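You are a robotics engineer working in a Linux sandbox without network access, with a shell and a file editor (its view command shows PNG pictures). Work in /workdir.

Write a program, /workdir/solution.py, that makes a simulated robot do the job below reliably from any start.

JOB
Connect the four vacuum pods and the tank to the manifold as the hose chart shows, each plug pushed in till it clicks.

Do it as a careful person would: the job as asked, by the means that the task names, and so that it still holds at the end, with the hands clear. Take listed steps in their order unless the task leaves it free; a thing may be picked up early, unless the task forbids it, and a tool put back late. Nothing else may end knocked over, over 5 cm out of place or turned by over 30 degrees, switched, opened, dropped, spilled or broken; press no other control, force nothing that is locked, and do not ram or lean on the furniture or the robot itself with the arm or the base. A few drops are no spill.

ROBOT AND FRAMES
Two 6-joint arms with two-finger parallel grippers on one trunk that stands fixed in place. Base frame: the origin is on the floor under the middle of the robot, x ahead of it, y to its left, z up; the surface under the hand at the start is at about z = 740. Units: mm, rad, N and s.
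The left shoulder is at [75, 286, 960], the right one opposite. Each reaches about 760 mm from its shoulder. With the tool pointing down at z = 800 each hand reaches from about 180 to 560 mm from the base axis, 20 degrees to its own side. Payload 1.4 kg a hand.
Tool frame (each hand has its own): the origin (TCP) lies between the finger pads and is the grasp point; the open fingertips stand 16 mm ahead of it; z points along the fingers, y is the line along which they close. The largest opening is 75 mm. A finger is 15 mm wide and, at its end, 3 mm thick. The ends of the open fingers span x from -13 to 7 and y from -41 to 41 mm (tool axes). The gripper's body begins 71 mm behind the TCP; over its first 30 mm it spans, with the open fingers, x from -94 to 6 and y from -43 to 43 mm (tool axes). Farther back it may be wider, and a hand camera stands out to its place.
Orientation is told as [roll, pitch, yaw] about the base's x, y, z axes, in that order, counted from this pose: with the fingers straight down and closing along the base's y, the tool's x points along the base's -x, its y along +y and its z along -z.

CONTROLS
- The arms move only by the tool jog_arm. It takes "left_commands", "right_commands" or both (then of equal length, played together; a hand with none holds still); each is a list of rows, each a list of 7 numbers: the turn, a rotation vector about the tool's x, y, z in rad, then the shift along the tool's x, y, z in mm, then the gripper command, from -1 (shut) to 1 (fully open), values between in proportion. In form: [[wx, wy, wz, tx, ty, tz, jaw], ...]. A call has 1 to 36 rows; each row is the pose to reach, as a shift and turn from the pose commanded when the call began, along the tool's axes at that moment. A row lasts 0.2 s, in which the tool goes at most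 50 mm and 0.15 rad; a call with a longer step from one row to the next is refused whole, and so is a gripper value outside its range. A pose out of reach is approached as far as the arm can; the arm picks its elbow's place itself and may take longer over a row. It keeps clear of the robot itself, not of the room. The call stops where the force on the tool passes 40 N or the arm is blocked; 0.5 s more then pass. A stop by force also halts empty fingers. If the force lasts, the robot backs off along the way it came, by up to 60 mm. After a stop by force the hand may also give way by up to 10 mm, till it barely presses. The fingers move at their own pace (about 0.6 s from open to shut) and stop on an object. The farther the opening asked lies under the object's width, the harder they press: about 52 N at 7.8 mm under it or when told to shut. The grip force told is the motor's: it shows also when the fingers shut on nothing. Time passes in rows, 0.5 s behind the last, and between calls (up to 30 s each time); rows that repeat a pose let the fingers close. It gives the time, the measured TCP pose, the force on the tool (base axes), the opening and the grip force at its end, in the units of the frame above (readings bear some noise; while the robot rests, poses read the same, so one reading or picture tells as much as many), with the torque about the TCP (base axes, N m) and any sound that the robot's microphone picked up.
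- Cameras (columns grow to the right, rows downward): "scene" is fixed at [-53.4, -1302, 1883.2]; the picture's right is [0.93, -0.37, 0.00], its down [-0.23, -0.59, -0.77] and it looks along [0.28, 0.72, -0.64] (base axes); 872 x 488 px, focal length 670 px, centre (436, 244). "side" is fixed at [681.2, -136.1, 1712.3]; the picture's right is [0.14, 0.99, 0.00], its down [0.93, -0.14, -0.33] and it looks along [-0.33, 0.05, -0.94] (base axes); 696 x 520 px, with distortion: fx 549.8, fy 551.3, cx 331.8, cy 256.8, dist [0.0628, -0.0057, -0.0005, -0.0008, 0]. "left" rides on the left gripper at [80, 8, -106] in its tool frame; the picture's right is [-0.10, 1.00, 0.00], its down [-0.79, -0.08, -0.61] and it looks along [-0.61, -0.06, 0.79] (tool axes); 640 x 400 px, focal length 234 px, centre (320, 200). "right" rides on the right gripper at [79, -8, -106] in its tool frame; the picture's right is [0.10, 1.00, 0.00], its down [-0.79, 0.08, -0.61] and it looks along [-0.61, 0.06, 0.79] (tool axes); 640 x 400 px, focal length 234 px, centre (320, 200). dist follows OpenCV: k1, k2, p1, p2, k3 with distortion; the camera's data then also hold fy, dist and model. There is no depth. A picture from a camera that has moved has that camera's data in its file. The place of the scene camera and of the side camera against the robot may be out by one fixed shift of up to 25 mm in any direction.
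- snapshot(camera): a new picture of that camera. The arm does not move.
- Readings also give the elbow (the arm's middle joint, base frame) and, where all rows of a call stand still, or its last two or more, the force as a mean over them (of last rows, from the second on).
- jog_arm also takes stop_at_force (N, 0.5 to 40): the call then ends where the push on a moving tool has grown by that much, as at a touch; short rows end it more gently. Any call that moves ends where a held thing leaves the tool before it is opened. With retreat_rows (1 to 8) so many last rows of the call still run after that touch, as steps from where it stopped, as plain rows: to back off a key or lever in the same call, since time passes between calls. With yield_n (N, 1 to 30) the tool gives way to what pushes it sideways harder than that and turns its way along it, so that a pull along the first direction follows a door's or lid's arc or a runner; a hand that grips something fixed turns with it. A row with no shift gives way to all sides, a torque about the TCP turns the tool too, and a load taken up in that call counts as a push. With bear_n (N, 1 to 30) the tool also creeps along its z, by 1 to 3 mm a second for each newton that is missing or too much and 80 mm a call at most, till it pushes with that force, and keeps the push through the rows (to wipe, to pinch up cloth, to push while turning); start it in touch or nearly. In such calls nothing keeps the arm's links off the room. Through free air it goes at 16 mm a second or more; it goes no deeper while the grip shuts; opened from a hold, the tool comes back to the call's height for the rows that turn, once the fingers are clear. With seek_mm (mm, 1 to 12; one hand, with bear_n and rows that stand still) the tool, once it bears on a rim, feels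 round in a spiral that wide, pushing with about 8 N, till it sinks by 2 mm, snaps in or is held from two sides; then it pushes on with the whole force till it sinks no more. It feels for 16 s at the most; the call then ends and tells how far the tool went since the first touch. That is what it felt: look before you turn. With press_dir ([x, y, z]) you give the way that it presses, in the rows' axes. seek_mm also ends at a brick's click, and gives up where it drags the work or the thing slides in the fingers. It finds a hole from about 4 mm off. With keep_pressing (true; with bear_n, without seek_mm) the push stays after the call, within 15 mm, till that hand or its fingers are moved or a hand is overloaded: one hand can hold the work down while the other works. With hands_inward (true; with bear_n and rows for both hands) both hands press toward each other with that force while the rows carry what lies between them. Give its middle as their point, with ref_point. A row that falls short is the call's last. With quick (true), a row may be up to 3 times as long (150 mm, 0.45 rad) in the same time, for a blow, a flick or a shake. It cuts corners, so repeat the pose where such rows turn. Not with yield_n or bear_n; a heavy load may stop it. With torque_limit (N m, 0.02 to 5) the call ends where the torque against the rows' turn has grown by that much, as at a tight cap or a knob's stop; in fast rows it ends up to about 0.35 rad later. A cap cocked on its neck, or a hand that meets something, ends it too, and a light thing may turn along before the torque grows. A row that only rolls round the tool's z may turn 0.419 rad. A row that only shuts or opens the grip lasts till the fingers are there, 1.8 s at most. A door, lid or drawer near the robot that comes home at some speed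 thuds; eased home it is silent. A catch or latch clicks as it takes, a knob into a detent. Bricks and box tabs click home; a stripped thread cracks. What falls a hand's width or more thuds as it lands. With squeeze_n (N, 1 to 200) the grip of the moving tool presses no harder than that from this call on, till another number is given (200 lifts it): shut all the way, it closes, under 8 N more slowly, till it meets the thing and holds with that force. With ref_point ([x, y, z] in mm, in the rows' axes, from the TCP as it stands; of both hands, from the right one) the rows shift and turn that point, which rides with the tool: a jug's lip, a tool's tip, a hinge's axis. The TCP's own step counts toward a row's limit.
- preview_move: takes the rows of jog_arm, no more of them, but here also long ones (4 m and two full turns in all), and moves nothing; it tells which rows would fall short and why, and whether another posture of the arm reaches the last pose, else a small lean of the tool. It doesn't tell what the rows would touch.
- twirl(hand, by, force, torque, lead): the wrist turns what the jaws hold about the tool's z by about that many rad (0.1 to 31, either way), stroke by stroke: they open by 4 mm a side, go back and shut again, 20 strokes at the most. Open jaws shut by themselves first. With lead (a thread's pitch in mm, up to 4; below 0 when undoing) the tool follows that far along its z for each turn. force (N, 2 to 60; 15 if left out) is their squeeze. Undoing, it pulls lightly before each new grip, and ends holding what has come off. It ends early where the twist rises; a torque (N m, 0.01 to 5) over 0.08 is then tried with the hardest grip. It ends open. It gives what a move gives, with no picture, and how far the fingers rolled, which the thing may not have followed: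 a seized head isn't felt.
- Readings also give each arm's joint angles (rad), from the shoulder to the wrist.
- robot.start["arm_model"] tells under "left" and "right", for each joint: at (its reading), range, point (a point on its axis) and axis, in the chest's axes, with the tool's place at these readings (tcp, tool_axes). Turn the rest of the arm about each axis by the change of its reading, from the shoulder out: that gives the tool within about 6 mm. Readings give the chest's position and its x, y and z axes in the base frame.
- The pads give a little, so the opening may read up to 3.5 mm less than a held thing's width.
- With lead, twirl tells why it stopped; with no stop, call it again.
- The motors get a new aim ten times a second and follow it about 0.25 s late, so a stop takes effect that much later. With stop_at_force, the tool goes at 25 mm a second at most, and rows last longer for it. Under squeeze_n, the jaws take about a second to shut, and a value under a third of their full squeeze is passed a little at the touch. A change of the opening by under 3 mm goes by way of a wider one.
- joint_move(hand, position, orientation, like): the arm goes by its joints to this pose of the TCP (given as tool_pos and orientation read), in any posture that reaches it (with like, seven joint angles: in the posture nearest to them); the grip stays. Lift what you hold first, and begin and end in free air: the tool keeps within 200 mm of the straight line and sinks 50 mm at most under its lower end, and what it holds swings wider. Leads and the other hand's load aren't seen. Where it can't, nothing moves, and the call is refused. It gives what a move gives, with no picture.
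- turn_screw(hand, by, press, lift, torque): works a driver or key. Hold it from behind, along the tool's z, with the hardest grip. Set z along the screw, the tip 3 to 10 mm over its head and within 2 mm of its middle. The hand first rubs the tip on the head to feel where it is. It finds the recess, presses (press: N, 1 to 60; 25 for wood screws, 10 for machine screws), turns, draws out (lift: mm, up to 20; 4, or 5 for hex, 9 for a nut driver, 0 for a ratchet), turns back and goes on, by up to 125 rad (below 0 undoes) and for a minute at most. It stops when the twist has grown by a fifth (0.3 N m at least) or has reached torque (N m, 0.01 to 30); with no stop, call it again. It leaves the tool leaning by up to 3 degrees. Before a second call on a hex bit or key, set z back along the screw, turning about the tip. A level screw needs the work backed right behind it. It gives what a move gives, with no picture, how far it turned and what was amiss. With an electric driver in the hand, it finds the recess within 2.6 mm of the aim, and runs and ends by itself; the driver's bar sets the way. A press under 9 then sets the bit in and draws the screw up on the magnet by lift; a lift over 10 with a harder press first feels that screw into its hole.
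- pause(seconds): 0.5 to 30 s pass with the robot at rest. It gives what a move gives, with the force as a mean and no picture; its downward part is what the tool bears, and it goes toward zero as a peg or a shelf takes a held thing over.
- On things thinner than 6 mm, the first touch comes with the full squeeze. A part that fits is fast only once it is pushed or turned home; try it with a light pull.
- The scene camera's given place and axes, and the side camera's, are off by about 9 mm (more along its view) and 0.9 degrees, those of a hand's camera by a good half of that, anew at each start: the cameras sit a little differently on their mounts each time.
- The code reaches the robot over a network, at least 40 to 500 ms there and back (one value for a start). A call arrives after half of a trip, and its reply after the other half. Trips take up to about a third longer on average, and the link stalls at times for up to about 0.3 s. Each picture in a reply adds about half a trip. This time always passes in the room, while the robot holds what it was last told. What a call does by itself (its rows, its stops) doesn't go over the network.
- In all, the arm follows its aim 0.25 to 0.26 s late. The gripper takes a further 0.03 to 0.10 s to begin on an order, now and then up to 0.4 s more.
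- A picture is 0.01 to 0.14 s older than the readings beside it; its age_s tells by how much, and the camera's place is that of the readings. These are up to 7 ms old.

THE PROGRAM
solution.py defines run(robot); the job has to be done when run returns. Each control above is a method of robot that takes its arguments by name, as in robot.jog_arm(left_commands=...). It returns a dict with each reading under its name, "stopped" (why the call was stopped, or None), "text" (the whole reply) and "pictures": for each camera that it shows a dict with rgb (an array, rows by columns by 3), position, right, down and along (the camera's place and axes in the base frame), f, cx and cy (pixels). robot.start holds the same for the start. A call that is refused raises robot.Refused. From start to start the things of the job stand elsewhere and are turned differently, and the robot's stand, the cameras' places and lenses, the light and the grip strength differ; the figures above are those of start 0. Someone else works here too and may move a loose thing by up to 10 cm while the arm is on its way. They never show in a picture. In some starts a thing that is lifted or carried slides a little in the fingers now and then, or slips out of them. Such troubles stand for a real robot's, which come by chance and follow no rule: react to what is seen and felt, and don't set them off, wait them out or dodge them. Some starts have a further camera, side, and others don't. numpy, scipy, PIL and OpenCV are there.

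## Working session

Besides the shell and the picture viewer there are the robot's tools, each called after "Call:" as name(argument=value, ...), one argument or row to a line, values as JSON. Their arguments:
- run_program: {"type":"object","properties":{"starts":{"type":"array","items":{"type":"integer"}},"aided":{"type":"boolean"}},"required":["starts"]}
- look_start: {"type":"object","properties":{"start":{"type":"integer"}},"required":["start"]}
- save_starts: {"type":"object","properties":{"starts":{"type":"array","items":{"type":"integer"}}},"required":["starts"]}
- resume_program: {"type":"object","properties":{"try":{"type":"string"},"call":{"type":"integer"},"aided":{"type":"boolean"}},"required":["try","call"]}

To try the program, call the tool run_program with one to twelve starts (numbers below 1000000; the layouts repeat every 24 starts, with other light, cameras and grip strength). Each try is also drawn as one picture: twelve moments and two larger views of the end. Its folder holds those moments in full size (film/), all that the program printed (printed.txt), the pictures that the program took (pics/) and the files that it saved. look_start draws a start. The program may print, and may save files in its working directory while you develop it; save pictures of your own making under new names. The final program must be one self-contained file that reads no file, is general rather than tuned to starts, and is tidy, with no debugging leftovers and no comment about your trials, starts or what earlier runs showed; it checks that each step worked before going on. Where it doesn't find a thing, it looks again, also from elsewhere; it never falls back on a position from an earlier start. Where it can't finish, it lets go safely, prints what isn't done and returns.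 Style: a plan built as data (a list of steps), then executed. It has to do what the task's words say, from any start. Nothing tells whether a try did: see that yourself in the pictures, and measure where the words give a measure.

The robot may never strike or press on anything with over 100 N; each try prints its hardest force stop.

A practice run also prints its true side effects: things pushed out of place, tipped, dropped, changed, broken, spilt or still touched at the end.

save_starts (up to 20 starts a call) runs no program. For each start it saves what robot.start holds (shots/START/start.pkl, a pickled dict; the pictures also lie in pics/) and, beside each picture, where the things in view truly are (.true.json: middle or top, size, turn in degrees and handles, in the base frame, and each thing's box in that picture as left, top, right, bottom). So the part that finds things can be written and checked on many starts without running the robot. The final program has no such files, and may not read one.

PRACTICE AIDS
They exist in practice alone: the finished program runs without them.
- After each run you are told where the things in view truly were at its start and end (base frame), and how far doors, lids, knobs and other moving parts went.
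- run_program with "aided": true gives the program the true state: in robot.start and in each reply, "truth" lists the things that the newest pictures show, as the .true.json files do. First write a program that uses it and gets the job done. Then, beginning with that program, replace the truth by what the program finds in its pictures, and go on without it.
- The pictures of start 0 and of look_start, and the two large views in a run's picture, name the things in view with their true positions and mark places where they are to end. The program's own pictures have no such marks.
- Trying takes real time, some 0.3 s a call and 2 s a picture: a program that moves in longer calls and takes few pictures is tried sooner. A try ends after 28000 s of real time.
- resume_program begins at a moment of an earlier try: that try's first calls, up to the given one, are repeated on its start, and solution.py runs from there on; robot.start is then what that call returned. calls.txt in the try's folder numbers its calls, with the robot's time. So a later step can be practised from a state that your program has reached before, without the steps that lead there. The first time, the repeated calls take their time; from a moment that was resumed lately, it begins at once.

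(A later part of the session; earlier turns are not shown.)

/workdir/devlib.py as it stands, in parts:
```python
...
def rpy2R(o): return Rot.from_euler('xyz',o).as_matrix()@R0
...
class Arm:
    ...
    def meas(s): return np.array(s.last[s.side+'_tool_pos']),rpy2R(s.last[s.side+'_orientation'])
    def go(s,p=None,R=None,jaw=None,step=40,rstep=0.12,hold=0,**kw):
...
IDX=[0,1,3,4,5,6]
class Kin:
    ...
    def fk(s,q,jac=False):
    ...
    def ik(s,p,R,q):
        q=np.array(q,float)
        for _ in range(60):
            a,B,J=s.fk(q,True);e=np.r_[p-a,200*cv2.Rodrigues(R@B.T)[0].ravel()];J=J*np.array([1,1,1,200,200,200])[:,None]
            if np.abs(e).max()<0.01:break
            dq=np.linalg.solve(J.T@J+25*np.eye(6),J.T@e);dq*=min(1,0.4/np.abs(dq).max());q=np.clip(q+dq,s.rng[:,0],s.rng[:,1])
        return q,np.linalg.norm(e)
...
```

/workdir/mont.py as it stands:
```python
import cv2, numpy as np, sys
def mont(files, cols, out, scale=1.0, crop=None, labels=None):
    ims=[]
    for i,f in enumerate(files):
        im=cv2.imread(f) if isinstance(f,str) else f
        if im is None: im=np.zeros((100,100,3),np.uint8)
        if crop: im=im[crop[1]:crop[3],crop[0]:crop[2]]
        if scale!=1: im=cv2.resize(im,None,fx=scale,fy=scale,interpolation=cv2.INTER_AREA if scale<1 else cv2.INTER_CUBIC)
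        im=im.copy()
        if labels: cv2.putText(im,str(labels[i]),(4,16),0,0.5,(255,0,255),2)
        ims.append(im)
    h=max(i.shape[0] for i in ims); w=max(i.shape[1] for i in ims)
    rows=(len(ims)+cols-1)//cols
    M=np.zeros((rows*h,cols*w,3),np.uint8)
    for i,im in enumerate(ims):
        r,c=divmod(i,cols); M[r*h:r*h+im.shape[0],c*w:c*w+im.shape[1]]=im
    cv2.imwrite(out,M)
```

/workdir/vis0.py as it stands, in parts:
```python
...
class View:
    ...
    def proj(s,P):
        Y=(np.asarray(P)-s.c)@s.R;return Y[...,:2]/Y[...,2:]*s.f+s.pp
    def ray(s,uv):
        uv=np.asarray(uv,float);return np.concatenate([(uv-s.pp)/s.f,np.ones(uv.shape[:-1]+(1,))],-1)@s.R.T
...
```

View /workdir/v/a.png

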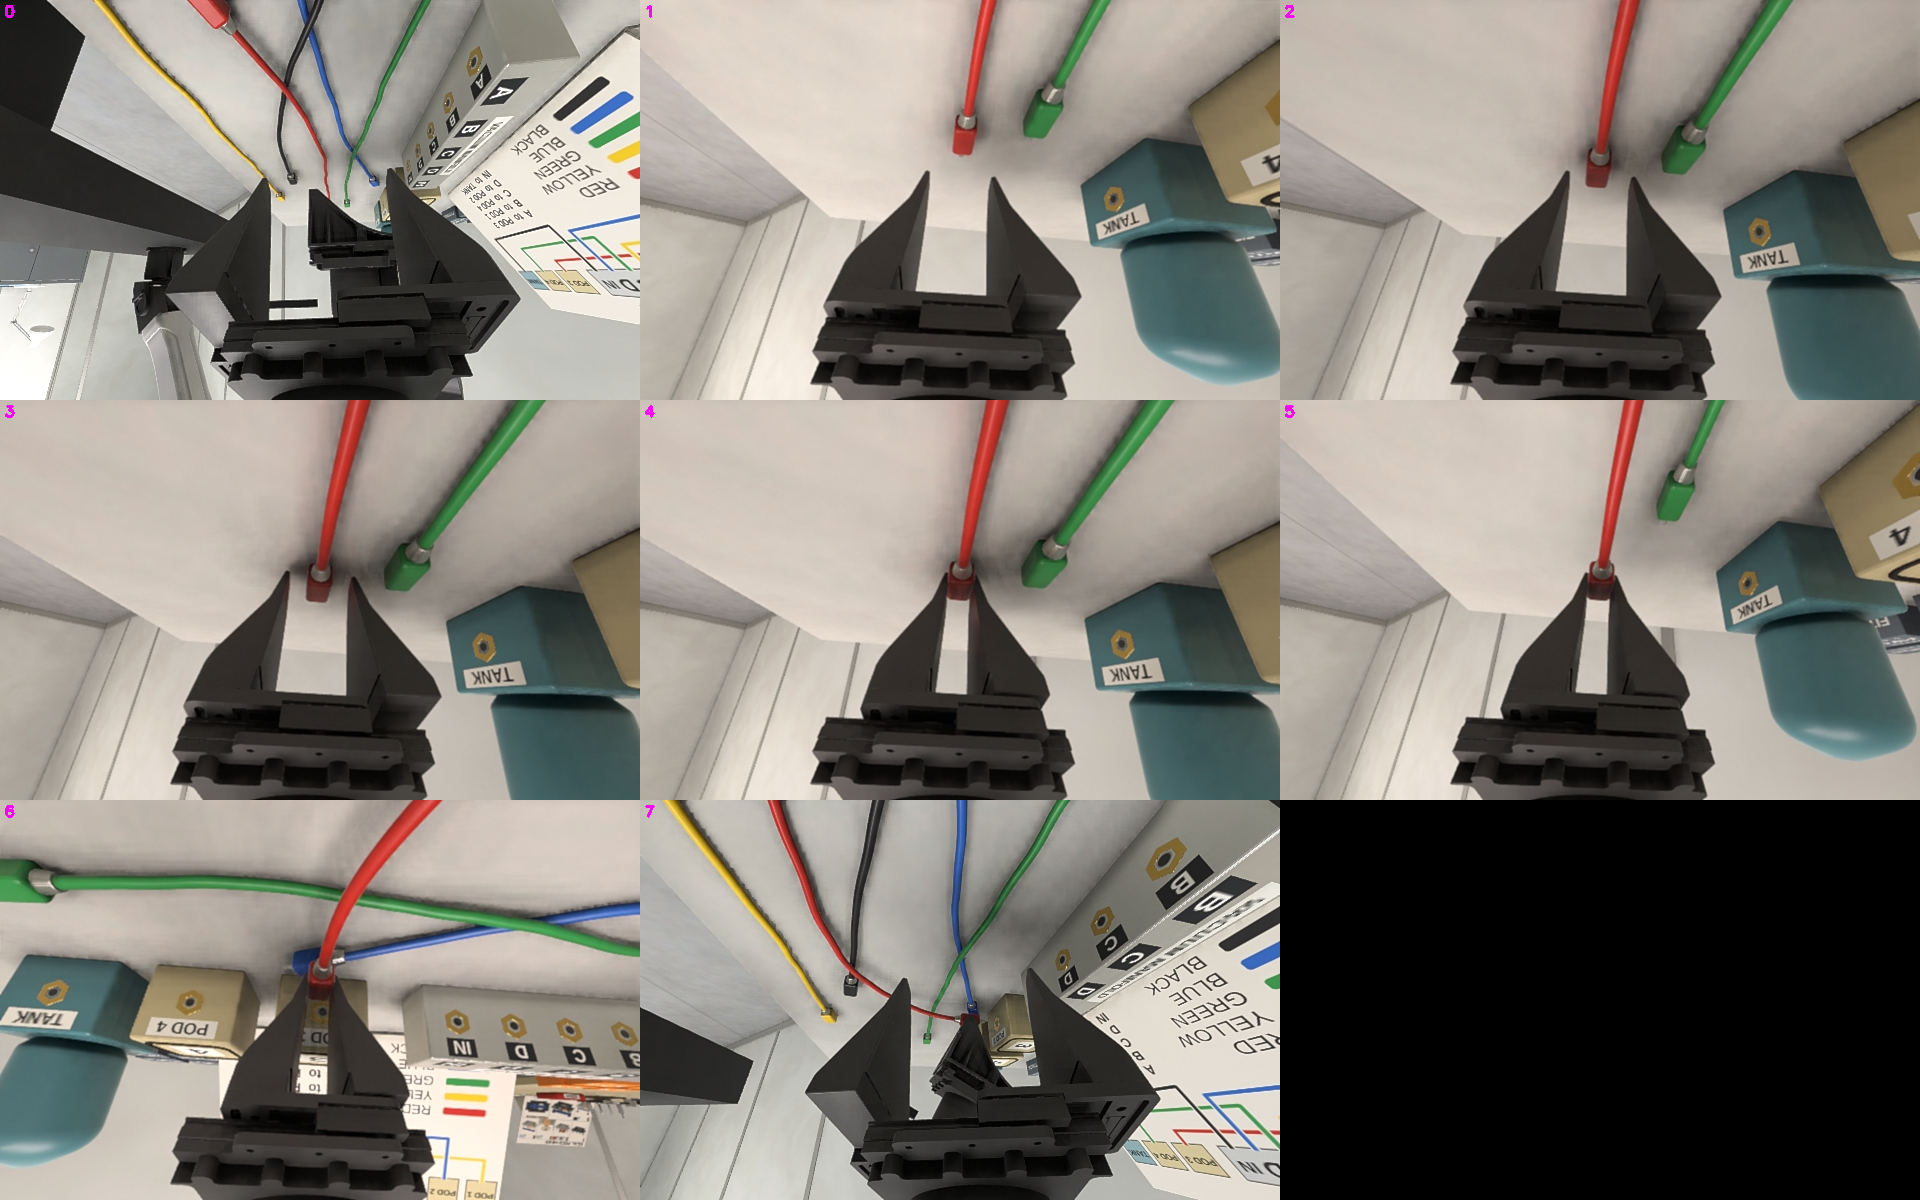

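```bash
cd /workdir; cat > t5.py <<'E'
from vis0 import *;from mont import *;import pickle
log=pickle.load(open('runs/006_start0/log.pkl','rb'))
def crop(i,x,y,w,h,s): return cv2.resize(log[i]['pic']['rgb'][y:y+h,x:x+w,::-1],None,fx=s,fy=s,interpolation=cv2.INTER_CUBIC)
MR=Rot.from_matrix(np.array([[-0.098,0.9952,0],[-0.787,-0.0775,-0.612],[-0.609,-0.06,0.791]]).T).as_matrix()
def prof(i):
    v=View(log[i]['pic']);p,R=log[i]['L'];v.c=p+R@np.array([80.7,4.3,-108]);v.R=R@MR;p,R=log[i]['R']
    z,x=np.mgrid[-110:40:1/3.6,40:-110:-1/3.6];G=p+np.stack([x,0*x+10,z],-1)@R.T
    im=cv2.remap(v.rgb[...,::-1].copy(),v.proj(G).astype(np.float32),None,cv2.INTER_CUBIC);im=(255*(im/255)**.6).astype(np.uint8)
    for t in range(-100,41,20):
        for u in range(-100,41,20): cv2.circle(im,(int((40-t)*3.6),int((u+110)*3.6)),3 if t==u==0 else 1,(255,0,255),-1)
    return im
mont([prof(0),prof(7),crop(5,290,145,68,68,8),crop(6,290,155,68,68,8)],2,'v/a.png')
E
python3 t5.py
```

```text
(no output)
```

View /workdir/v/a.png

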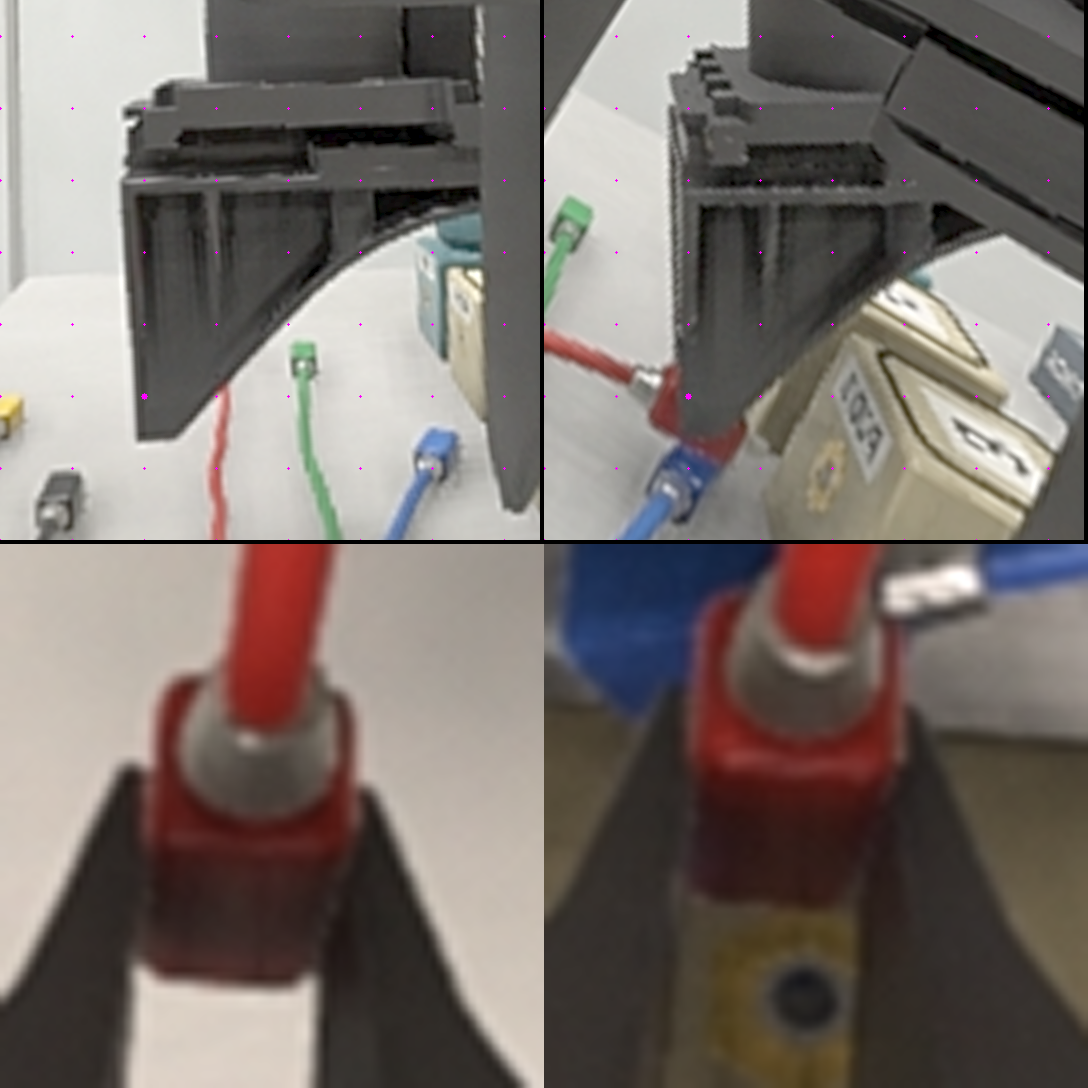

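```bash
cd /workdir; cat > solution.py <<'E'
import sys; sys.path.insert(0,'/workdir')
from devlib import *
np.set_printoptions(suppress=True,linewidth=200,precision=1)
sys.stdout=open('log.txt','w',1)
def run(robot):
    r=robot.jog_arm(right_commands=[[0,0,0,0,0,0,-1]])
    robot.start={**robot.start,**r}
    R=Arm(robot,'right');R.jaw=-1;R.p=np.array([478.,-269.4,781.5])
    def tr(r): print('     ',[(t['centre'],t['tilt']) for t in r['truth'] if t['name']=='red hose plug' and t['centre'][0]>450],{k:v for k,v in r.items() if 'left' not in k and 'right' not in k and 'chest' not in k and k not in('text','truth','pictures','t','stopped')})
    robot.snapshot(camera='right')
    tr(R.go(R.p+[8,3,3],hold=1))
    for k in range(12):
        tr(R.go(R.p+[3,0,0]))
    robot.snapshot(camera='left');robot.snapshot(camera='right')
    for k in range(12):
        tr(R.go(R.p+[-4,0,0]))
E
```

```text
(no output)
```

Call:
resume_program(
  try="006_start0",
  call=22,
  aided=true,
)

```text
start 0: the program ran to its end; ended at 51 s after 29 calls; force stops 0; side effects: vh red plug b is still touched; picture: runs/007_start0/film.png
truly, at the start (base frame, mm): red hose middle [384.0, -190.0, 746.0]; red hose plug middle [330.0, 63.0, 748.0], turned -66.0 degrees; red hose plug middle [397.0, -451.0, 747.0], turned 107.0 degrees; yellow hose middle [265.0, -76.0, 744.0]; yellow hose plug middle [246.0, 185.0, 747.0], turned 17.0 degrees; yellow hose plug middle [285.0, -337.0, 747.0], turned 152.0 degrees; green hose middle [449.0, -162.0, 746.0]; green hose plug middle [486.0, 97.0, 747.0], turned 95.0 degrees; green hose plug middle [439.0, -422.0, 747.0], turned 82.0 degrees; blue hose middle [414.0, -31.0, 744.0]; blue hose plug middle [370.0, 227.0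, 747.0], turned 100.0 degrees; blue hose plug middle [489.0, -280.0, 747.0], turned 139.0 degrees; black hose middle [387.0, 11.0, 746.0]; black hose plug middle [474.0, 256.0, 747.0], turned 45.0 degrees; black hose plug middle [330.0, -241.0, 747.0], turned 156.0 degrees; hose chart middle [765.0, -195.0, 873.0], turned -85.0 degrees
truly, at the end (base frame, mm): red hose middle [344.0, -102.0, 748.0]; red hose plug middle [351.0, 145.0, 747.0], turned -5.0 degrees; red hose plug middle [479.0, -269.0, 768.0], turned 178.0 degrees; yellow hose middle [265.0, -76.0, 744.0]; yellow hose plug middle [246.0, 185.0, 747.0], turned 17.0 degrees; yellow hose plug middle [285.0, -337.0, 747.0], turned 152.0 degrees; green hose middle [449.0, -162.0, 746.0]; green hose plug middle [486.0, 97.0, 747.0], turned 95.0 degrees; green hose plug middle [439.0, -422.0, 747.0], turned 82.0 degrees; blue hose middle [414.0, -31.0, 744.0]; blue hose plug middle [370.0, 227.0, 747.0], turned 96.0 degrees; blue hose plug middle [489.0, -280.0, 747.0], turned 148.0 degrees; black hose middle [389.0, 9.0, 746.0]; black hose plug middle [474.0, 257.0, 747.0], turned 61.0 degrees; black hose plug middle [321.0, -243.0, 748.0], turned 82.0 degrees; hose chart middle [765.0, -195.0, 873.0], turned -85.0 degrees
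```

```bash
cd /workdir; D=$(ls -d runs/* | tail -1); cat $D/log.txt | sed 's/right go//; s/ t [0-9.]* rt.*//' | paste - -
```

```text
 [ 486.  -266.4  784.5] meas [ 487.9 -268.5  781.8] err [ 1.9 -2.1 -2.7] [-0.  -1.1  0.3] F [-7.1, -1.5, 1.6] gap 13.7 stop None	      [([495.0, -270.0, 771.0], 92)] {}
 [ 489.  -266.4  784.5] meas [ 490.6 -268.4  782.1] err [ 1.6 -2.  -2.4] [ 0.1 -1.   0.3] F [-8.2, -1.1, 3.9] gap 13.7 stop None	      [([498.0, -269.0, 771.0], 92)] {}
 [ 492.  -266.4  784.5] meas [ 491.4 -268.4  781.8] err [-0.6 -2.  -2.7] [ 0.1 -0.4  0.3] F [-9.7, -0.4, 7.8] gap 13.7 stop None	      [([498.0, -269.0, 771.0], 91)] {}
 [ 495.  -266.4  784.5] meas [ 492.  -268.6  781.9] err [-3.  -2.2 -2.6] [-0.1  0.1  0.2] F [-10.4, -0.9, 9.7] gap 13.7 stop None	      [([499.0, -269.0, 771.0], 91)] {}
 [ 498.  -266.4  784.5] meas [ 492.8 -268.2  782. ] err [-5.2 -1.8 -2.5] [-0.1  0.7  0.3] F [-11.4, -0.4, 11.0] gap 13.7 stop None	      [([499.0, -269.0, 771.0], 90)] {}
 [ 501.  -266.4  784.5] meas [ 493.3 -268.7  781.7] err [-7.7 -2.3 -2.8] [-0.2  1.3  0.1] F [-14.5, -0.5, 14.9] gap 13.7 stop None	      [([500.0, -269.0, 772.0], 89)] {}
 [ 504.  -266.4  784.5] meas [ 493.9 -268.7  781.6] err [-10.1  -2.3  -2.9] [-0.2  2.   0.3] F [-14.8, -1.5, 15.7] gap 13.7 stop None	      [([500.0, -269.0, 772.0], 89)] {}
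 [ 507.  -266.4  784.5] meas [ 494.3 -269.1  781.7] err [-12.7  -2.7  -2.8] [-0.3  2.6  0.2] F [-16.4, -1.7, 18.7] gap 13.8 stop None	      [([500.0, -269.0, 772.0], 89)] {}
 [ 510.  -266.4  784.5] meas [ 495.8 -269.3  781.4] err [-14.2  -2.9  -3.1] [-0.3  2.9  0.2] F [-16.9, -1.7, 19.1] gap 13.8 stop None	      [([502.0, -269.0, 772.0], 90)] {}
 [ 513.  -266.4  784.5] meas [ 496.2 -269.   780.4] err [-16.8  -2.6  -4.1] [-0.4  3.5  0.2] F [-17.5, -2.1, 18.9] gap 13.8 stop None	      [([502.0, -269.0, 771.0], 92)] {}
 [ 516.  -266.4  784.5] meas [ 496.6 -269.8  780.1] err [-19.4  -3.4  -4.4] [-0.4  4.2  0.1] F [-18.3, -0.9, 19.3] gap 13.8 stop None	      [([502.0, -269.0, 771.0], 92)] {}
 [ 519.  -266.4  784.5] meas [ 497.1 -269.5  779.3] err [-21.9  -3.1  -5.2] [-0.5  4.9  0.2] F [-18.5, -1.2, 20.1] gap 13.8 stop None	      [([502.0, -269.0, 770.0], 93)] {}
 [ 522.  -266.4  784.5] meas [ 497.4 -269.6  778.8] err [-24.6  -3.2  -5.7] [-0.6  5.5  0.2] F [-19.2, -0.3, 18.2] gap 13.8 stop None	      [([502.0, -269.0, 770.0], 94)] {}
 [ 518.  -266.4  784.5] meas [ 497.1 -269.4  778.8] err [-20.9  -3.   -5.7] [-0.5  4.9  0.2] F [-6.3, -0.7, 17.6] gap 13.8 stop None	      [([502.0, -269.0, 770.0], 95)] {}
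 [ 514.  -266.4  784.5] meas [ 496.8 -269.3  779. ] err [-17.2  -2.9  -5.5] [-0.5  4.1  0.2] F [-4.4, -0.1, 13.7] gap 13.8 stop None	      [([502.0, -269.0, 770.0], 96)] {}
 [ 510.  -266.4  784.5] meas [ 496.6 -269.1  779. ] err [-13.4  -2.7  -5.5] [-0.4  3.2  0.2] F [-2.1, -0.3, 10.6] gap 13.8 stop None	      [([502.0, -269.0, 769.0], 97)] {}
 [ 506.  -266.4  784.5] meas [ 496.5 -268.7  779. ] err [-9.5 -2.3 -5.5] [-0.3  2.2  0.4] F [0.7, 1.7, 6.3] gap 13.8 stop None	      [([502.0, -269.0, 769.0], 98)] {}
 [ 502.  -266.4  784.5] meas [ 496.3 -268.7  779.2] err [-5.7 -2.3 -5.3] [-0.2  1.4  0.3] F [3.8, 0.0, 2.2] gap 13.8 stop None	      [([502.0, -269.0, 769.0], 99)] {}
 [ 498.  -266.4  784.5] meas [ 495.8 -267.7  779. ] err [-2.2 -1.3 -5.5] [-0.1  0.5  0.5] F [4.7, 0.1, 0.0] gap 13.8 stop None	      [([503.0, -269.0, 768.0], 100)] {}
 [ 494.  -266.4  784.5] meas [ 495.6 -267.5  779.4] err [ 1.6 -1.1 -5.1] [-0.1 -0.3  0.5] F [9.1, 0.7, -7.0] gap 13.8 stop None	      [([503.0, -269.0, 768.0], 101)] {}
 [ 490.  -266.4  784.5] meas [ 495.3 -267.2  779.5] err [ 5.3 -0.8 -5. ] [-0.1 -1.2  0.4] F [13.5, -0.5, -12.4] gap 13.8 stop None	      [([502.0, -269.0, 768.0], 101)] {}
 [ 486.  -266.4  784.5] meas [ 489.1 -266.8  781. ] err [ 3.1 -0.4 -3.5] [-0.1 -1.   0.5] F [5.5, 0.0, -2.9] gap 13.8 stop None	      [([496.0, -269.0, 770.0], 101)] {}
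 [ 482.  -266.4  784.5] meas [ 482.6 -266.9  780.4] err [ 0.6 -0.5 -4.1] [-0.2 -0.4  0.6] F [6.6, 0.0, -4.9] gap 13.8 stop None	      [([490.0, -269.0, 770.0], 101)] {}
 [ 478.  -266.4  784.5] meas [ 476.7 -267.3  779.4] err [-1.3 -0.9 -5.1] [-0.2  0.   0.7] F [6.1, -0.7, -3.7] gap 13.8 stop None	      [([483.0, -269.0, 769.0], 100)] {}
 [ 474.  -266.4  784.5] meas [ 472.7 -267.1  779.1] err [-1.3 -0.7 -5.4] [-0.2  0.4  0.7] F [6.1, 0.1, -2.9] gap 13.8 stop None	      [([479.0, -269.0, 768.0], 100)] {}
```

```bash
cd /workdir; cat > kp.py <<'E'
from devlib import *
np.set_printoptions(suppress=True,linewidth=200,precision=2)
for s in(0,6):
    st,log=pickle.load(open(f'runs/005_start{s}/log.pkl','rb'))
    for sd in('right','left'):
        K=Kin(st,sd);E=[];T=[]
        for l in log:
            if l['side']!=sd: continue
            r=l['read'];q=np.array(r[sd+'_joint angles'])[IDX];q,_=K.ik(np.array(r[sd+'_tool_pos']),rpy2R(r[sd+'_orientation']),q);qc,e=K.ik(*l['cmd'],q)
            J=K.fk(q,True)[2];J[:3]/=1000;T.append(J.T@np.r_[r[sd+'_contact_force'],r[sd+'_wrist_torque']]);E.append(qc-q)
        E=np.array(E);T=np.array(T)
        print(s,sd,[tuple(np.round([*np.polyfit(E[:,j],-T[:,j],1),np.corrcoef(E[:,j],-T[:,j])[0,1]],2).tolist()) for j in range(6)]);print('   |e| mrad',np.median(np.abs(E),0)*1000,'|T|',np.median(np.abs(T),0))
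E
python3 kp.py; python3 -c "
from mont import *
import glob
fs=sorted(glob.glob('runs/007_start0/pics/*.png'));print(fs)
a=cv2.imread([f for f in fs if 'left' in f][-1]);b=cv2.imread([f for f in fs if 'right' in f][-1])
mont([a[180:260,290:390],b[150:230,270:370]],2,'v/a.png',scale=6)"
```

```text
0 right [(51.33, -0.1, 0.65), (-45.16, 0.05, -0.48), (166.84, 0.11, 0.6), (-82.31, -0.1, -0.63), (7.14, 0.03, 0.49), (2.25, -0.01, 0.16)]
   |e| mrad [1.69 3.32 5.33 9.57 7.68 6.55] |T| [0.17 0.57 2.   1.31 0.09 0.09]
0 left [(10.9, 0.06, 0.1), (-29.92, -0.32, -0.31), (66.91, -0.67, 0.19), (-76.8, -0.57, -0.51), (13.31, 0.0, 0.48), (11.7, 0.08, 0.54)]
   |e| mrad [ 1.76  3.97  5.37  8.38  6.57 10.98] |T| [0.26 0.53 2.03 1.49 0.11 0.19]
6 right [(12.45, 0.06, 0.22), (-40.3, -0.19, -0.31), (140.65, -0.5, 0.44), (-60.33, -0.25, -0.57), (1.58, -0.02, 0.12), (8.08, 0.02, 0.71)]
   |e| mrad [ 1.21  2.03  3.3   9.87  9.66 11.32] |T| [0.14 0.4  1.5  0.98 0.08 0.12]
6 left [(19.87, -0.03, 0.17), (-79.75, -0.08, -0.65), (46.54, -0.12, 0.12), (-57.58, -0.15, -0.34), (2.46, 0.01, 0.12), (8.63, 0.03, 0.38)]
   |e| mrad [1.54 4.19 2.83 7.82 5.35 8.42] |T| [0.26 0.49 1.96 1.43 0.08 0.17]
['runs/007_start0/pics/027_scene.png', 'runs/007_start0/pics/029_right.png', 'runs/007_start0/pics/045_left.png', 'runs/007_start0/pics/046_right.png']
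```

View /workdir/v/a.png

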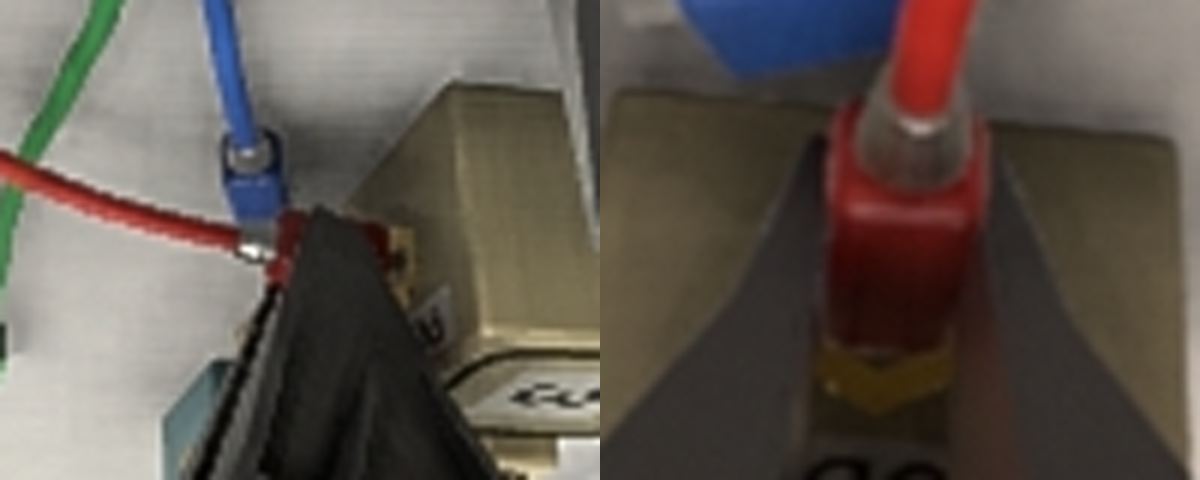

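```bash
cd /workdir; cat > solution.py <<'E'
import sys; sys.path.insert(0,'/workdir')
from devlib import *
np.set_printoptions(suppress=True,linewidth=200,precision=1)
sys.stdout=open('log.txt','w',1)
def run(robot):
    st=pickle.load(open('/workdir/shots/0/start.pkl','rb'));K=Kin(st,'right')
    r=robot.jog_arm(right_commands=[[0,0,0,0,0,0,-1]])
    robot.start={**robot.start,**r}
    R=Arm(robot,'right');R.jaw=-1;R.p=np.array([478.,-269.4,781.5]);L=[]
    robot.snapshot(camera='right')
    def q(): return K.ik(*R.meas(),np.array(R.last['right_joint angles'])[IDX])[0]
    def tr(r):
        qq=q();e=K.ik(R.p,R.R,qq)[0]-qq;L.append((qq,e,r['right_contact_force'],r['right_wrist_torque']));pickle.dump(L,open('L.pkl','wb'))
        print('  e',(e*1000).round(0),r['right_wrist_torque'],'pitch',np.degrees(r['right_orientation'][1]).round(1),[(t['centre'],t['tilt']) for t in r['truth'] if t['name']=='red hose plug' and t['centre'][0]>450],{k:v for k,v in r.items() if 'left' not in k and 'right' not in k and 'chest' not in k and k not in('text','truth','pictures','t','stopped')})
    tr(R.go(R.p+[8,2,2],hold=1));tr(R.go(R.p+[5,0,0],hold=1))
    p0,R0_=R.meas();q0=K.ik(p0+[4,0,0],R0_,q())[0];J=K.fk(q0,True)[2][:3]/1000;kp=np.array([80,80,80,10,10,10.])
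    for F in (3,6,9,12,15,18,21,24,12,0,-4,-8,0):
        tr(R.go(*K.fk(q0+J.T@[F,0,0]/kp),step=10,rstep=.04,hold=1))
        if F==24: robot.snapshot(camera='left')
    R.go(jaw=-.3,hold=2);robot.snapshot(camera='left');tr(R.go(R.p+[-20,0,30]));robot.snapshot(camera='right')
E
```

```text
(no output)
```

Call:
resume_program(
  try="006_start0",
  call=22,
  aided=true,
)

```text
start 0: the program ran to its end; ended at 57 s after 22 calls; force stops 1, the hardest at 40 N; side effects: none; picture: runs/008_start0/film.png
truly, at the start (base frame, mm): red hose middle [384.0, -190.0, 746.0]; red hose plug middle [330.0, 63.0, 748.0], turned -66.0 degrees; red hose plug middle [397.0, -451.0, 747.0], turned 107.0 degrees; yellow hose middle [265.0, -76.0, 744.0]; yellow hose plug middle [246.0, 185.0, 747.0], turned 17.0 degrees; yellow hose plug middle [285.0, -337.0, 747.0], turned 152.0 degrees; green hose middle [449.0, -162.0, 746.0]; green hose plug middle [486.0, 97.0, 747.0], turned 95.0 degrees; green hose plug middle [439.0, -422.0, 747.0], turned 82.0 degrees; blue hose middle [414.0, -31.0, 744.0]; blue hose plug middle [370.0, 227.0, 747.0], turned 100.0 degrees; blue hose plug middle [489.0, -280.0, 747.0], turned 139.0 degrees; black hose middle [387.0, 11.0, 746.0]; black hose plug middle [474.0, 256.0, 747.0], turned 45.0 degrees; black hose plug middle [330.0, -241.0, 747.0], turned 156.0 degrees; hose chart middle [765.0, -195.0, 873.0], turned -85.0 degrees
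truly, at the end (base frame, mm): red hose middle [301.0, -109.0, 744.0]; red hose plug middle [347.0, 138.0, 747.0], turned 10.0 degrees; red hose plug middle [369.0, -351.0, 747.0], turned 131.0 degrees; yellow hose middle [265.0, -76.0, 744.0]; yellow hose plug middle [246.0, 185.0, 747.0], turned 74.0 degrees; yellow hose plug middle [284.0, -337.0, 747.0], turned 111.0 degrees; green hose middle [433.0, -162.0, 746.0]; green hose plug middle [486.0, 93.0, 747.0], turned 91.0 degrees; green hose plug middle [438.0, -420.0, 747.0], turned 94.0 degrees; blue hose middle [401.0, -27.0, 744.0]; blue hose plug middle [361.0, 232.0, 747.0], turned 100.0 degrees; blue hose plug middle [439.0, -286.0, 747.0], turned 135.0 degrees; black hose middle [388.0, 13.0, 746.0]; black hose plug middle [475.0, 259.0, 747.0], turned 62.0 degrees; black hose plug middle [329.0, -241.0, 747.0], turned 99.0 degrees; hose chart middle [765.0, -195.0, 873.0], turned -85.0 degrees
```

```bash
cd /workdir; D=$(ls -d runs/* | tail -1); cat $D/log.txt | sed 's/right go.*meas//; s/ t [0-9.]* rt.*//; s/err.*F/F/' | paste - -
```

```text
 [ 487.7 -269.7  780.7] F [-6.5, -0.9, 1.8] gap 13.7 stop None	  e [  6.  -4. -17.  41.   2.   7.] [0.01, -0.1, -0.06] pitch -32.0 [([495.0, -271.0, 769.0], 92)] {}
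 [ 490.5 -270.   779.4] F [-8.3, -0.7, 1.9] gap 13.7 stop None	  e [  6.  -6. -15.  28.   3.   7.] [-0.01, -0.09, -0.04] pitch -31.3 [([497.0, -271.0, 768.0], 91)] {}
 [ 492.  -271.8  777.8] F [-6.5, 0.9, 4.2] gap 13.7 stop None	  e [  2.  -7. -18. -73.   2.   2.] [-0.03, 0.15, -0.1] pitch -30.8 [([497.0, -271.0, 766.0], 90)] {}
 [ 493.9 -272.   779.5] F [-18.6, -0.4, -1.2] gap 13.7 stop None	  e [   2.  -12.  -30. -140.    8.    8.] [-0.03, -0.01, -0.11] pitch -31.1 [([497.0, -271.0, 766.0], 90)] {}
 [ 495.5 -272.3  782.1] F [-20.5, 0.2, -4.7] gap 13.7 stop None	  e [   2.  -17.  -35. -221.   13.    8.] [0.0, 0.04, -0.04] pitch -31.1 [([498.0, -271.0, 767.0], 90)] {}
 [ 497.4 -272.2  784.3] F [-19.6, 0.7, -4.7] gap 13.7 stop None	  e [   4.  -24.  -37. -304.   24.    8.] [0.0, 0.08, -0.07] pitch -31.0 [([498.0, -271.0, 769.0], 89)] {}
 [ 506.5 -271.   789.9] F [-23.6, -1.3, -14.2] gap 13.7 stop None	  e [   2.  -28.  -44. -348.   27.    8.] [-0.02, 0.73, -0.03] pitch -33.0 [([506.0, -270.0, 773.0], 88)] {'heard': 'snap'}
ured one	  e [   2.  -39.  -59. -433.   36.    6.] [-0.04, 0.08, 0.0] pitch -31.8 [([506.0, -270.0, 773.0], 88)] {'stops so far': 1}
 [ 502.5 -271.3  787.2] F [-13.2, -0.1, -8.2] gap 13.7 stop None	  e [   2.  -50.  -57. -524.   39.    7.] [-0.04, -0.04, 0.03] pitch -31.2 [([506.0, -270.0, 773.0], 87)] {'stops so far': 1}
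 [ 504.2 -271.1  788.4] F [-19.2, 0.1, -7.6] gap 13.7 stop None	  e [   1.  -63.  -53. -614.   42.    6.] [-0.04, -0.07, 0.05] pitch -30.7 [([506.0, -270.0, 773.0], 86)] {'stops so far': 1}
 [ 496.2 -270.4  782.8] F [12.0, 2.1, -2.3] gap 13.7 stop None	  e [   4.  -18.  -63. -267.   34.    8.] [-0.03, -0.05, -0.04] pitch -31.9 [([506.0, -270.0, 772.0], 89)] {'stops so far': 1}
 [ 423.2 -274.   763.6] F [5.1, 0.6, 20.6] gap 14.3 stop None	  e [   3.   44.  -90. -180.   21.   11.] [0.02, -0.74, 0.0] pitch -18.3 [] {'heard': 'pop', 'stops so far': 1}
 [ 352.  -279.   754.2] F [5.2, -0.2, 12.9] gap 14.2 stop None	  e [   5.   49. -114. -301.   21.   14.] [0.1, -0.09, -0.09] pitch -3.4 [] {'stops so far': 1}
ured one	  e [   5.   57. -101. -267.   15.   15.] [0.06, 0.05, -0.04] pitch 0.3 [] {'stops so far': '2, the hardest at 40 N'}
 [ 401.9 -274.9  760.9] F [-3.2, -1.2, 0.2] gap 14.3 stop None	  e [   1.   41.  -88. -269.   21.   15.] [0.02, 0.07, 0.04] pitch -13.1 [] {'stops so far': '2, the hardest at 40 N'}
 [ 402.8 -275.5  761. ] F [4.8, -0.3, -2.2] gap 26.0 stop None	 [ 401.7 -275.4  794.8] F [4.3, 0.2, -1.3] gap 26.0 stop None
  e [   7.   25.  -37. -262.   24.   17.] [0.01, -0.02, 0.06] pitch -15.5 [] {'stops so far': '2, the hardest at 40 N'}	
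```

```bash
cd /workdir
cat > t6.py <<'E'
from vis0 import *;from mont import *;import pickle
np.set_printoptions(suppress=True,linewidth=200,precision=2)
MR={'right':np.array([[0.098,0.9952,0],[-0.787,0.0775,-0.612],[-0.609,0.06,0.791]]).T,'left':np.array([[-0.098,0.9952,0],[-0.787,-0.0775,-0.612],[-0.609,-0.06,0.791]]).T}
MR={k:Rot.from_matrix(v).as_matrix() for k,v in MR.items()};MC={'right':np.array([79.5,-7.8,-106.5]),'left':np.array([79.5,7.8,-106.5])}
def tips(val):
    m=cv2.morphologyEx((val<.45).astype(np.uint8),cv2.MORPH_OPEN,np.ones((9,9)));out=[]
    for x0,x1 in((225,300),(350,420)):
        ys,xs=np.nonzero(m[150:240,x0:x1]);y=ys.min()+150;x=int(xs[ys==ys.min()].mean())+x0
        a=np.clip((.75-val[y-25:y+1,x-14:x+15])/.45,0,1);w=a.sum(1);k=np.nonzero(w<2)[0]
        if not len(k) or k[-1]>22: return None
        k=k[-1];out.append([x-14+(a[k+1:k+3]*np.arange(29)).sum()/a[k+1:k+3].sum(),y-25+k+(2-w[k])/(w[k+1]-w[k])])
    return np.array(out)
for c in('left','right'):
    T=[]
    for s in range(24):
        v=View(pickle.load(open(f'shots/{s}/start.pkl','rb'))['pictures'][c]);t=tips(v.val)
        if t is not None: T.append(t)
    T=np.array(T);print(c,len(T),np.median(T,0).ravel(),T.std(0).ravel(),'sep',np.percentile(T[:,1,0]-T[:,0,0],[10,50,90]))
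    v.c,v.R=MC[c],MR[c]
    for t,y in zip(np.median(T,0),(-39,39)):
        r=v.ray(t);print(v.c+r*(y-v.c[1])/r[1], v.c+r*(15.5-v.c[2])/r[2])
st,log=pickle.load(open('runs/005_start0/log.pkl','rb'));P,C,E=pickle.load(open('ba0.pkl','rb'))
def grid(v,f,a,b,S):
    u,w=np.mgrid[a[0]:a[1]:np.sign(a[1]-a[0])/S,b[0]:b[1]:np.sign(b[1]-b[0])/S];im=cv2.remap(v.rgb[...,::-1].copy(),v.proj(f(u,w)).astype(np.float32),None,cv2.INTER_CUBIC);im=(255*(im/255)**.7).astype(np.uint8)
    for t in range(-200,200,10):
        for q in range(-200,200,10):
            x,y=(q-b[0])*S*np.sign(b[1]-b[0]),(t-a[0])*S*np.sign(a[1]-a[0]);cv2.circle(im,(int(x),int(y)),3 if t==q==0 else (2 if t%50==0 and q%50==0 else 1),(255,0,255),-1)
    return im
v=View(log[0]['pic']);v.c,v.R=MC['right']+[-.75,.64,-1],MR['right'];a=grid(v,lambda z,y:np.stack([0*z+4,y,z],-1),(30,-80),(-10,90),4.5)
v=View(log[6]['pic']);v=View(log[4]['pic']);v=View(log[13]['pic']);v.c,v.R=C[13];d=P[0]+[37,0,-31]-v.c;d[2]=0;d/=np.linalg.norm(d);e=np.array([-d[1],d[0],0])
b=grid(v,lambda z,y:P[0]+[37,0,-31]+z[...,None]*[0,0,1]+y[...,None]*e,(170,0),(60,-60),2.9);print(v.c-P[0])
l2=pickle.load(open('runs/006_start0/log.pkl','rb'));v=View(l2[3]['pic']);p,R=l2[3]['R'];v.c=p+R@(MC['right']+[-.75,.64,-1]);v.R=R@MR['right'];d=P[0]+[37,0,-31]-v.c;d[2]=0;d/=np.linalg.norm(d);e=np.array([-d[1],d[0],0])
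c=grid(v,lambda z,y:P[0]+[37,0,-31]+z[...,None]*[0,0,1]+y[...,None]*e,(170,0),(60,-60),2.9);print(v.c-P[0])
mont([a,b,c],3,'v/a.png')
E
python3 t6.py
```

```text
left 22 [257.86 176.92 388.96 166.9 ] [ 5.13  7.24 10.89  9.7 ] sep [121.87 128.22 137.91]
[  3.95 -39.    20.04] [  6.66 -37.32  15.5 ]
[12.41 39.    4.68] [ 5.89 42.03 15.5 ]
right 23 [255.09 163.64 383.88 176.71] [8.7  6.16 6.17 5.58] sep [121.86 129.64 139.87]
[  8.17 -39.    15.9 ] [  8.4 -38.9  15.5]
[ 6.91 39.   15.61] [ 6.98 38.96 15.5 ]
[-309.05  177.34  172.7 ]
[-139.14  145.49   42.04]
```

View /workdir/v/a.png

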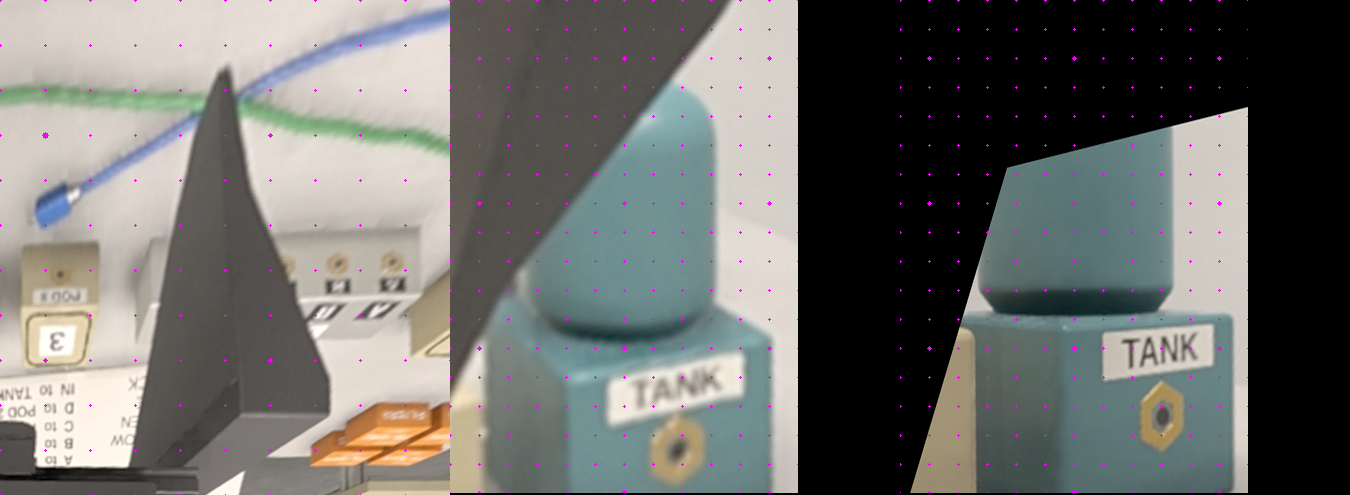

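```bash
cd /workdir; grep -o "right go.*stopped.*" runs/008_start0/log.txt | cut -c1-420; grep "right go" runs/008_start0/log.txt | sed -n 6,7p | cut -c1-200
```

```text
right go [ 611.4 -267.5  887.6] meas [ 502.  -270.6  786.7] err [-109.4   -3.1 -100.9] [-1.1 30.4  1.7] F [1.4, 0.8, -6.3] gap 13.7 stop stopped in row 4 (right hand): the arm was blocked; the commanded pose is now the measured one t 39.4 rt 2.6 []
right go [ 431.4 -272.6  752.3] meas [ 335.4 -280.1  755.4] err [-96.   -7.5   3.1] [-0.7 17.8  0.7] F [4.4, -0.7, 2.8] gap 14.3 stop stopped in row 4 (right hand): the force on the tool passed its limit at 40 N (the readings are from after the stop); the commanded pose is now the measured one t 51.8 rt 3.7 []
right go [ 577.7 -267.8  845.1] meas [ 497.4 -272.2  784.3] err [-80.3  -4.4 -60.8] [-0.8 20.9  1. ] F [-19.6, 0.7, -4.7] gap 13.7 stop None t 36.5 rt 3.2 []
right go [ 595.3 -267.6  865.7] meas [ 506.5 -271.   789.9] err [-88.8  -3.4 -75.8] [-1.  24.   1.3] F [-23.6, -1.3, -14.2] gap 13.7 stop None t 38.0 rt 3.9 []
```

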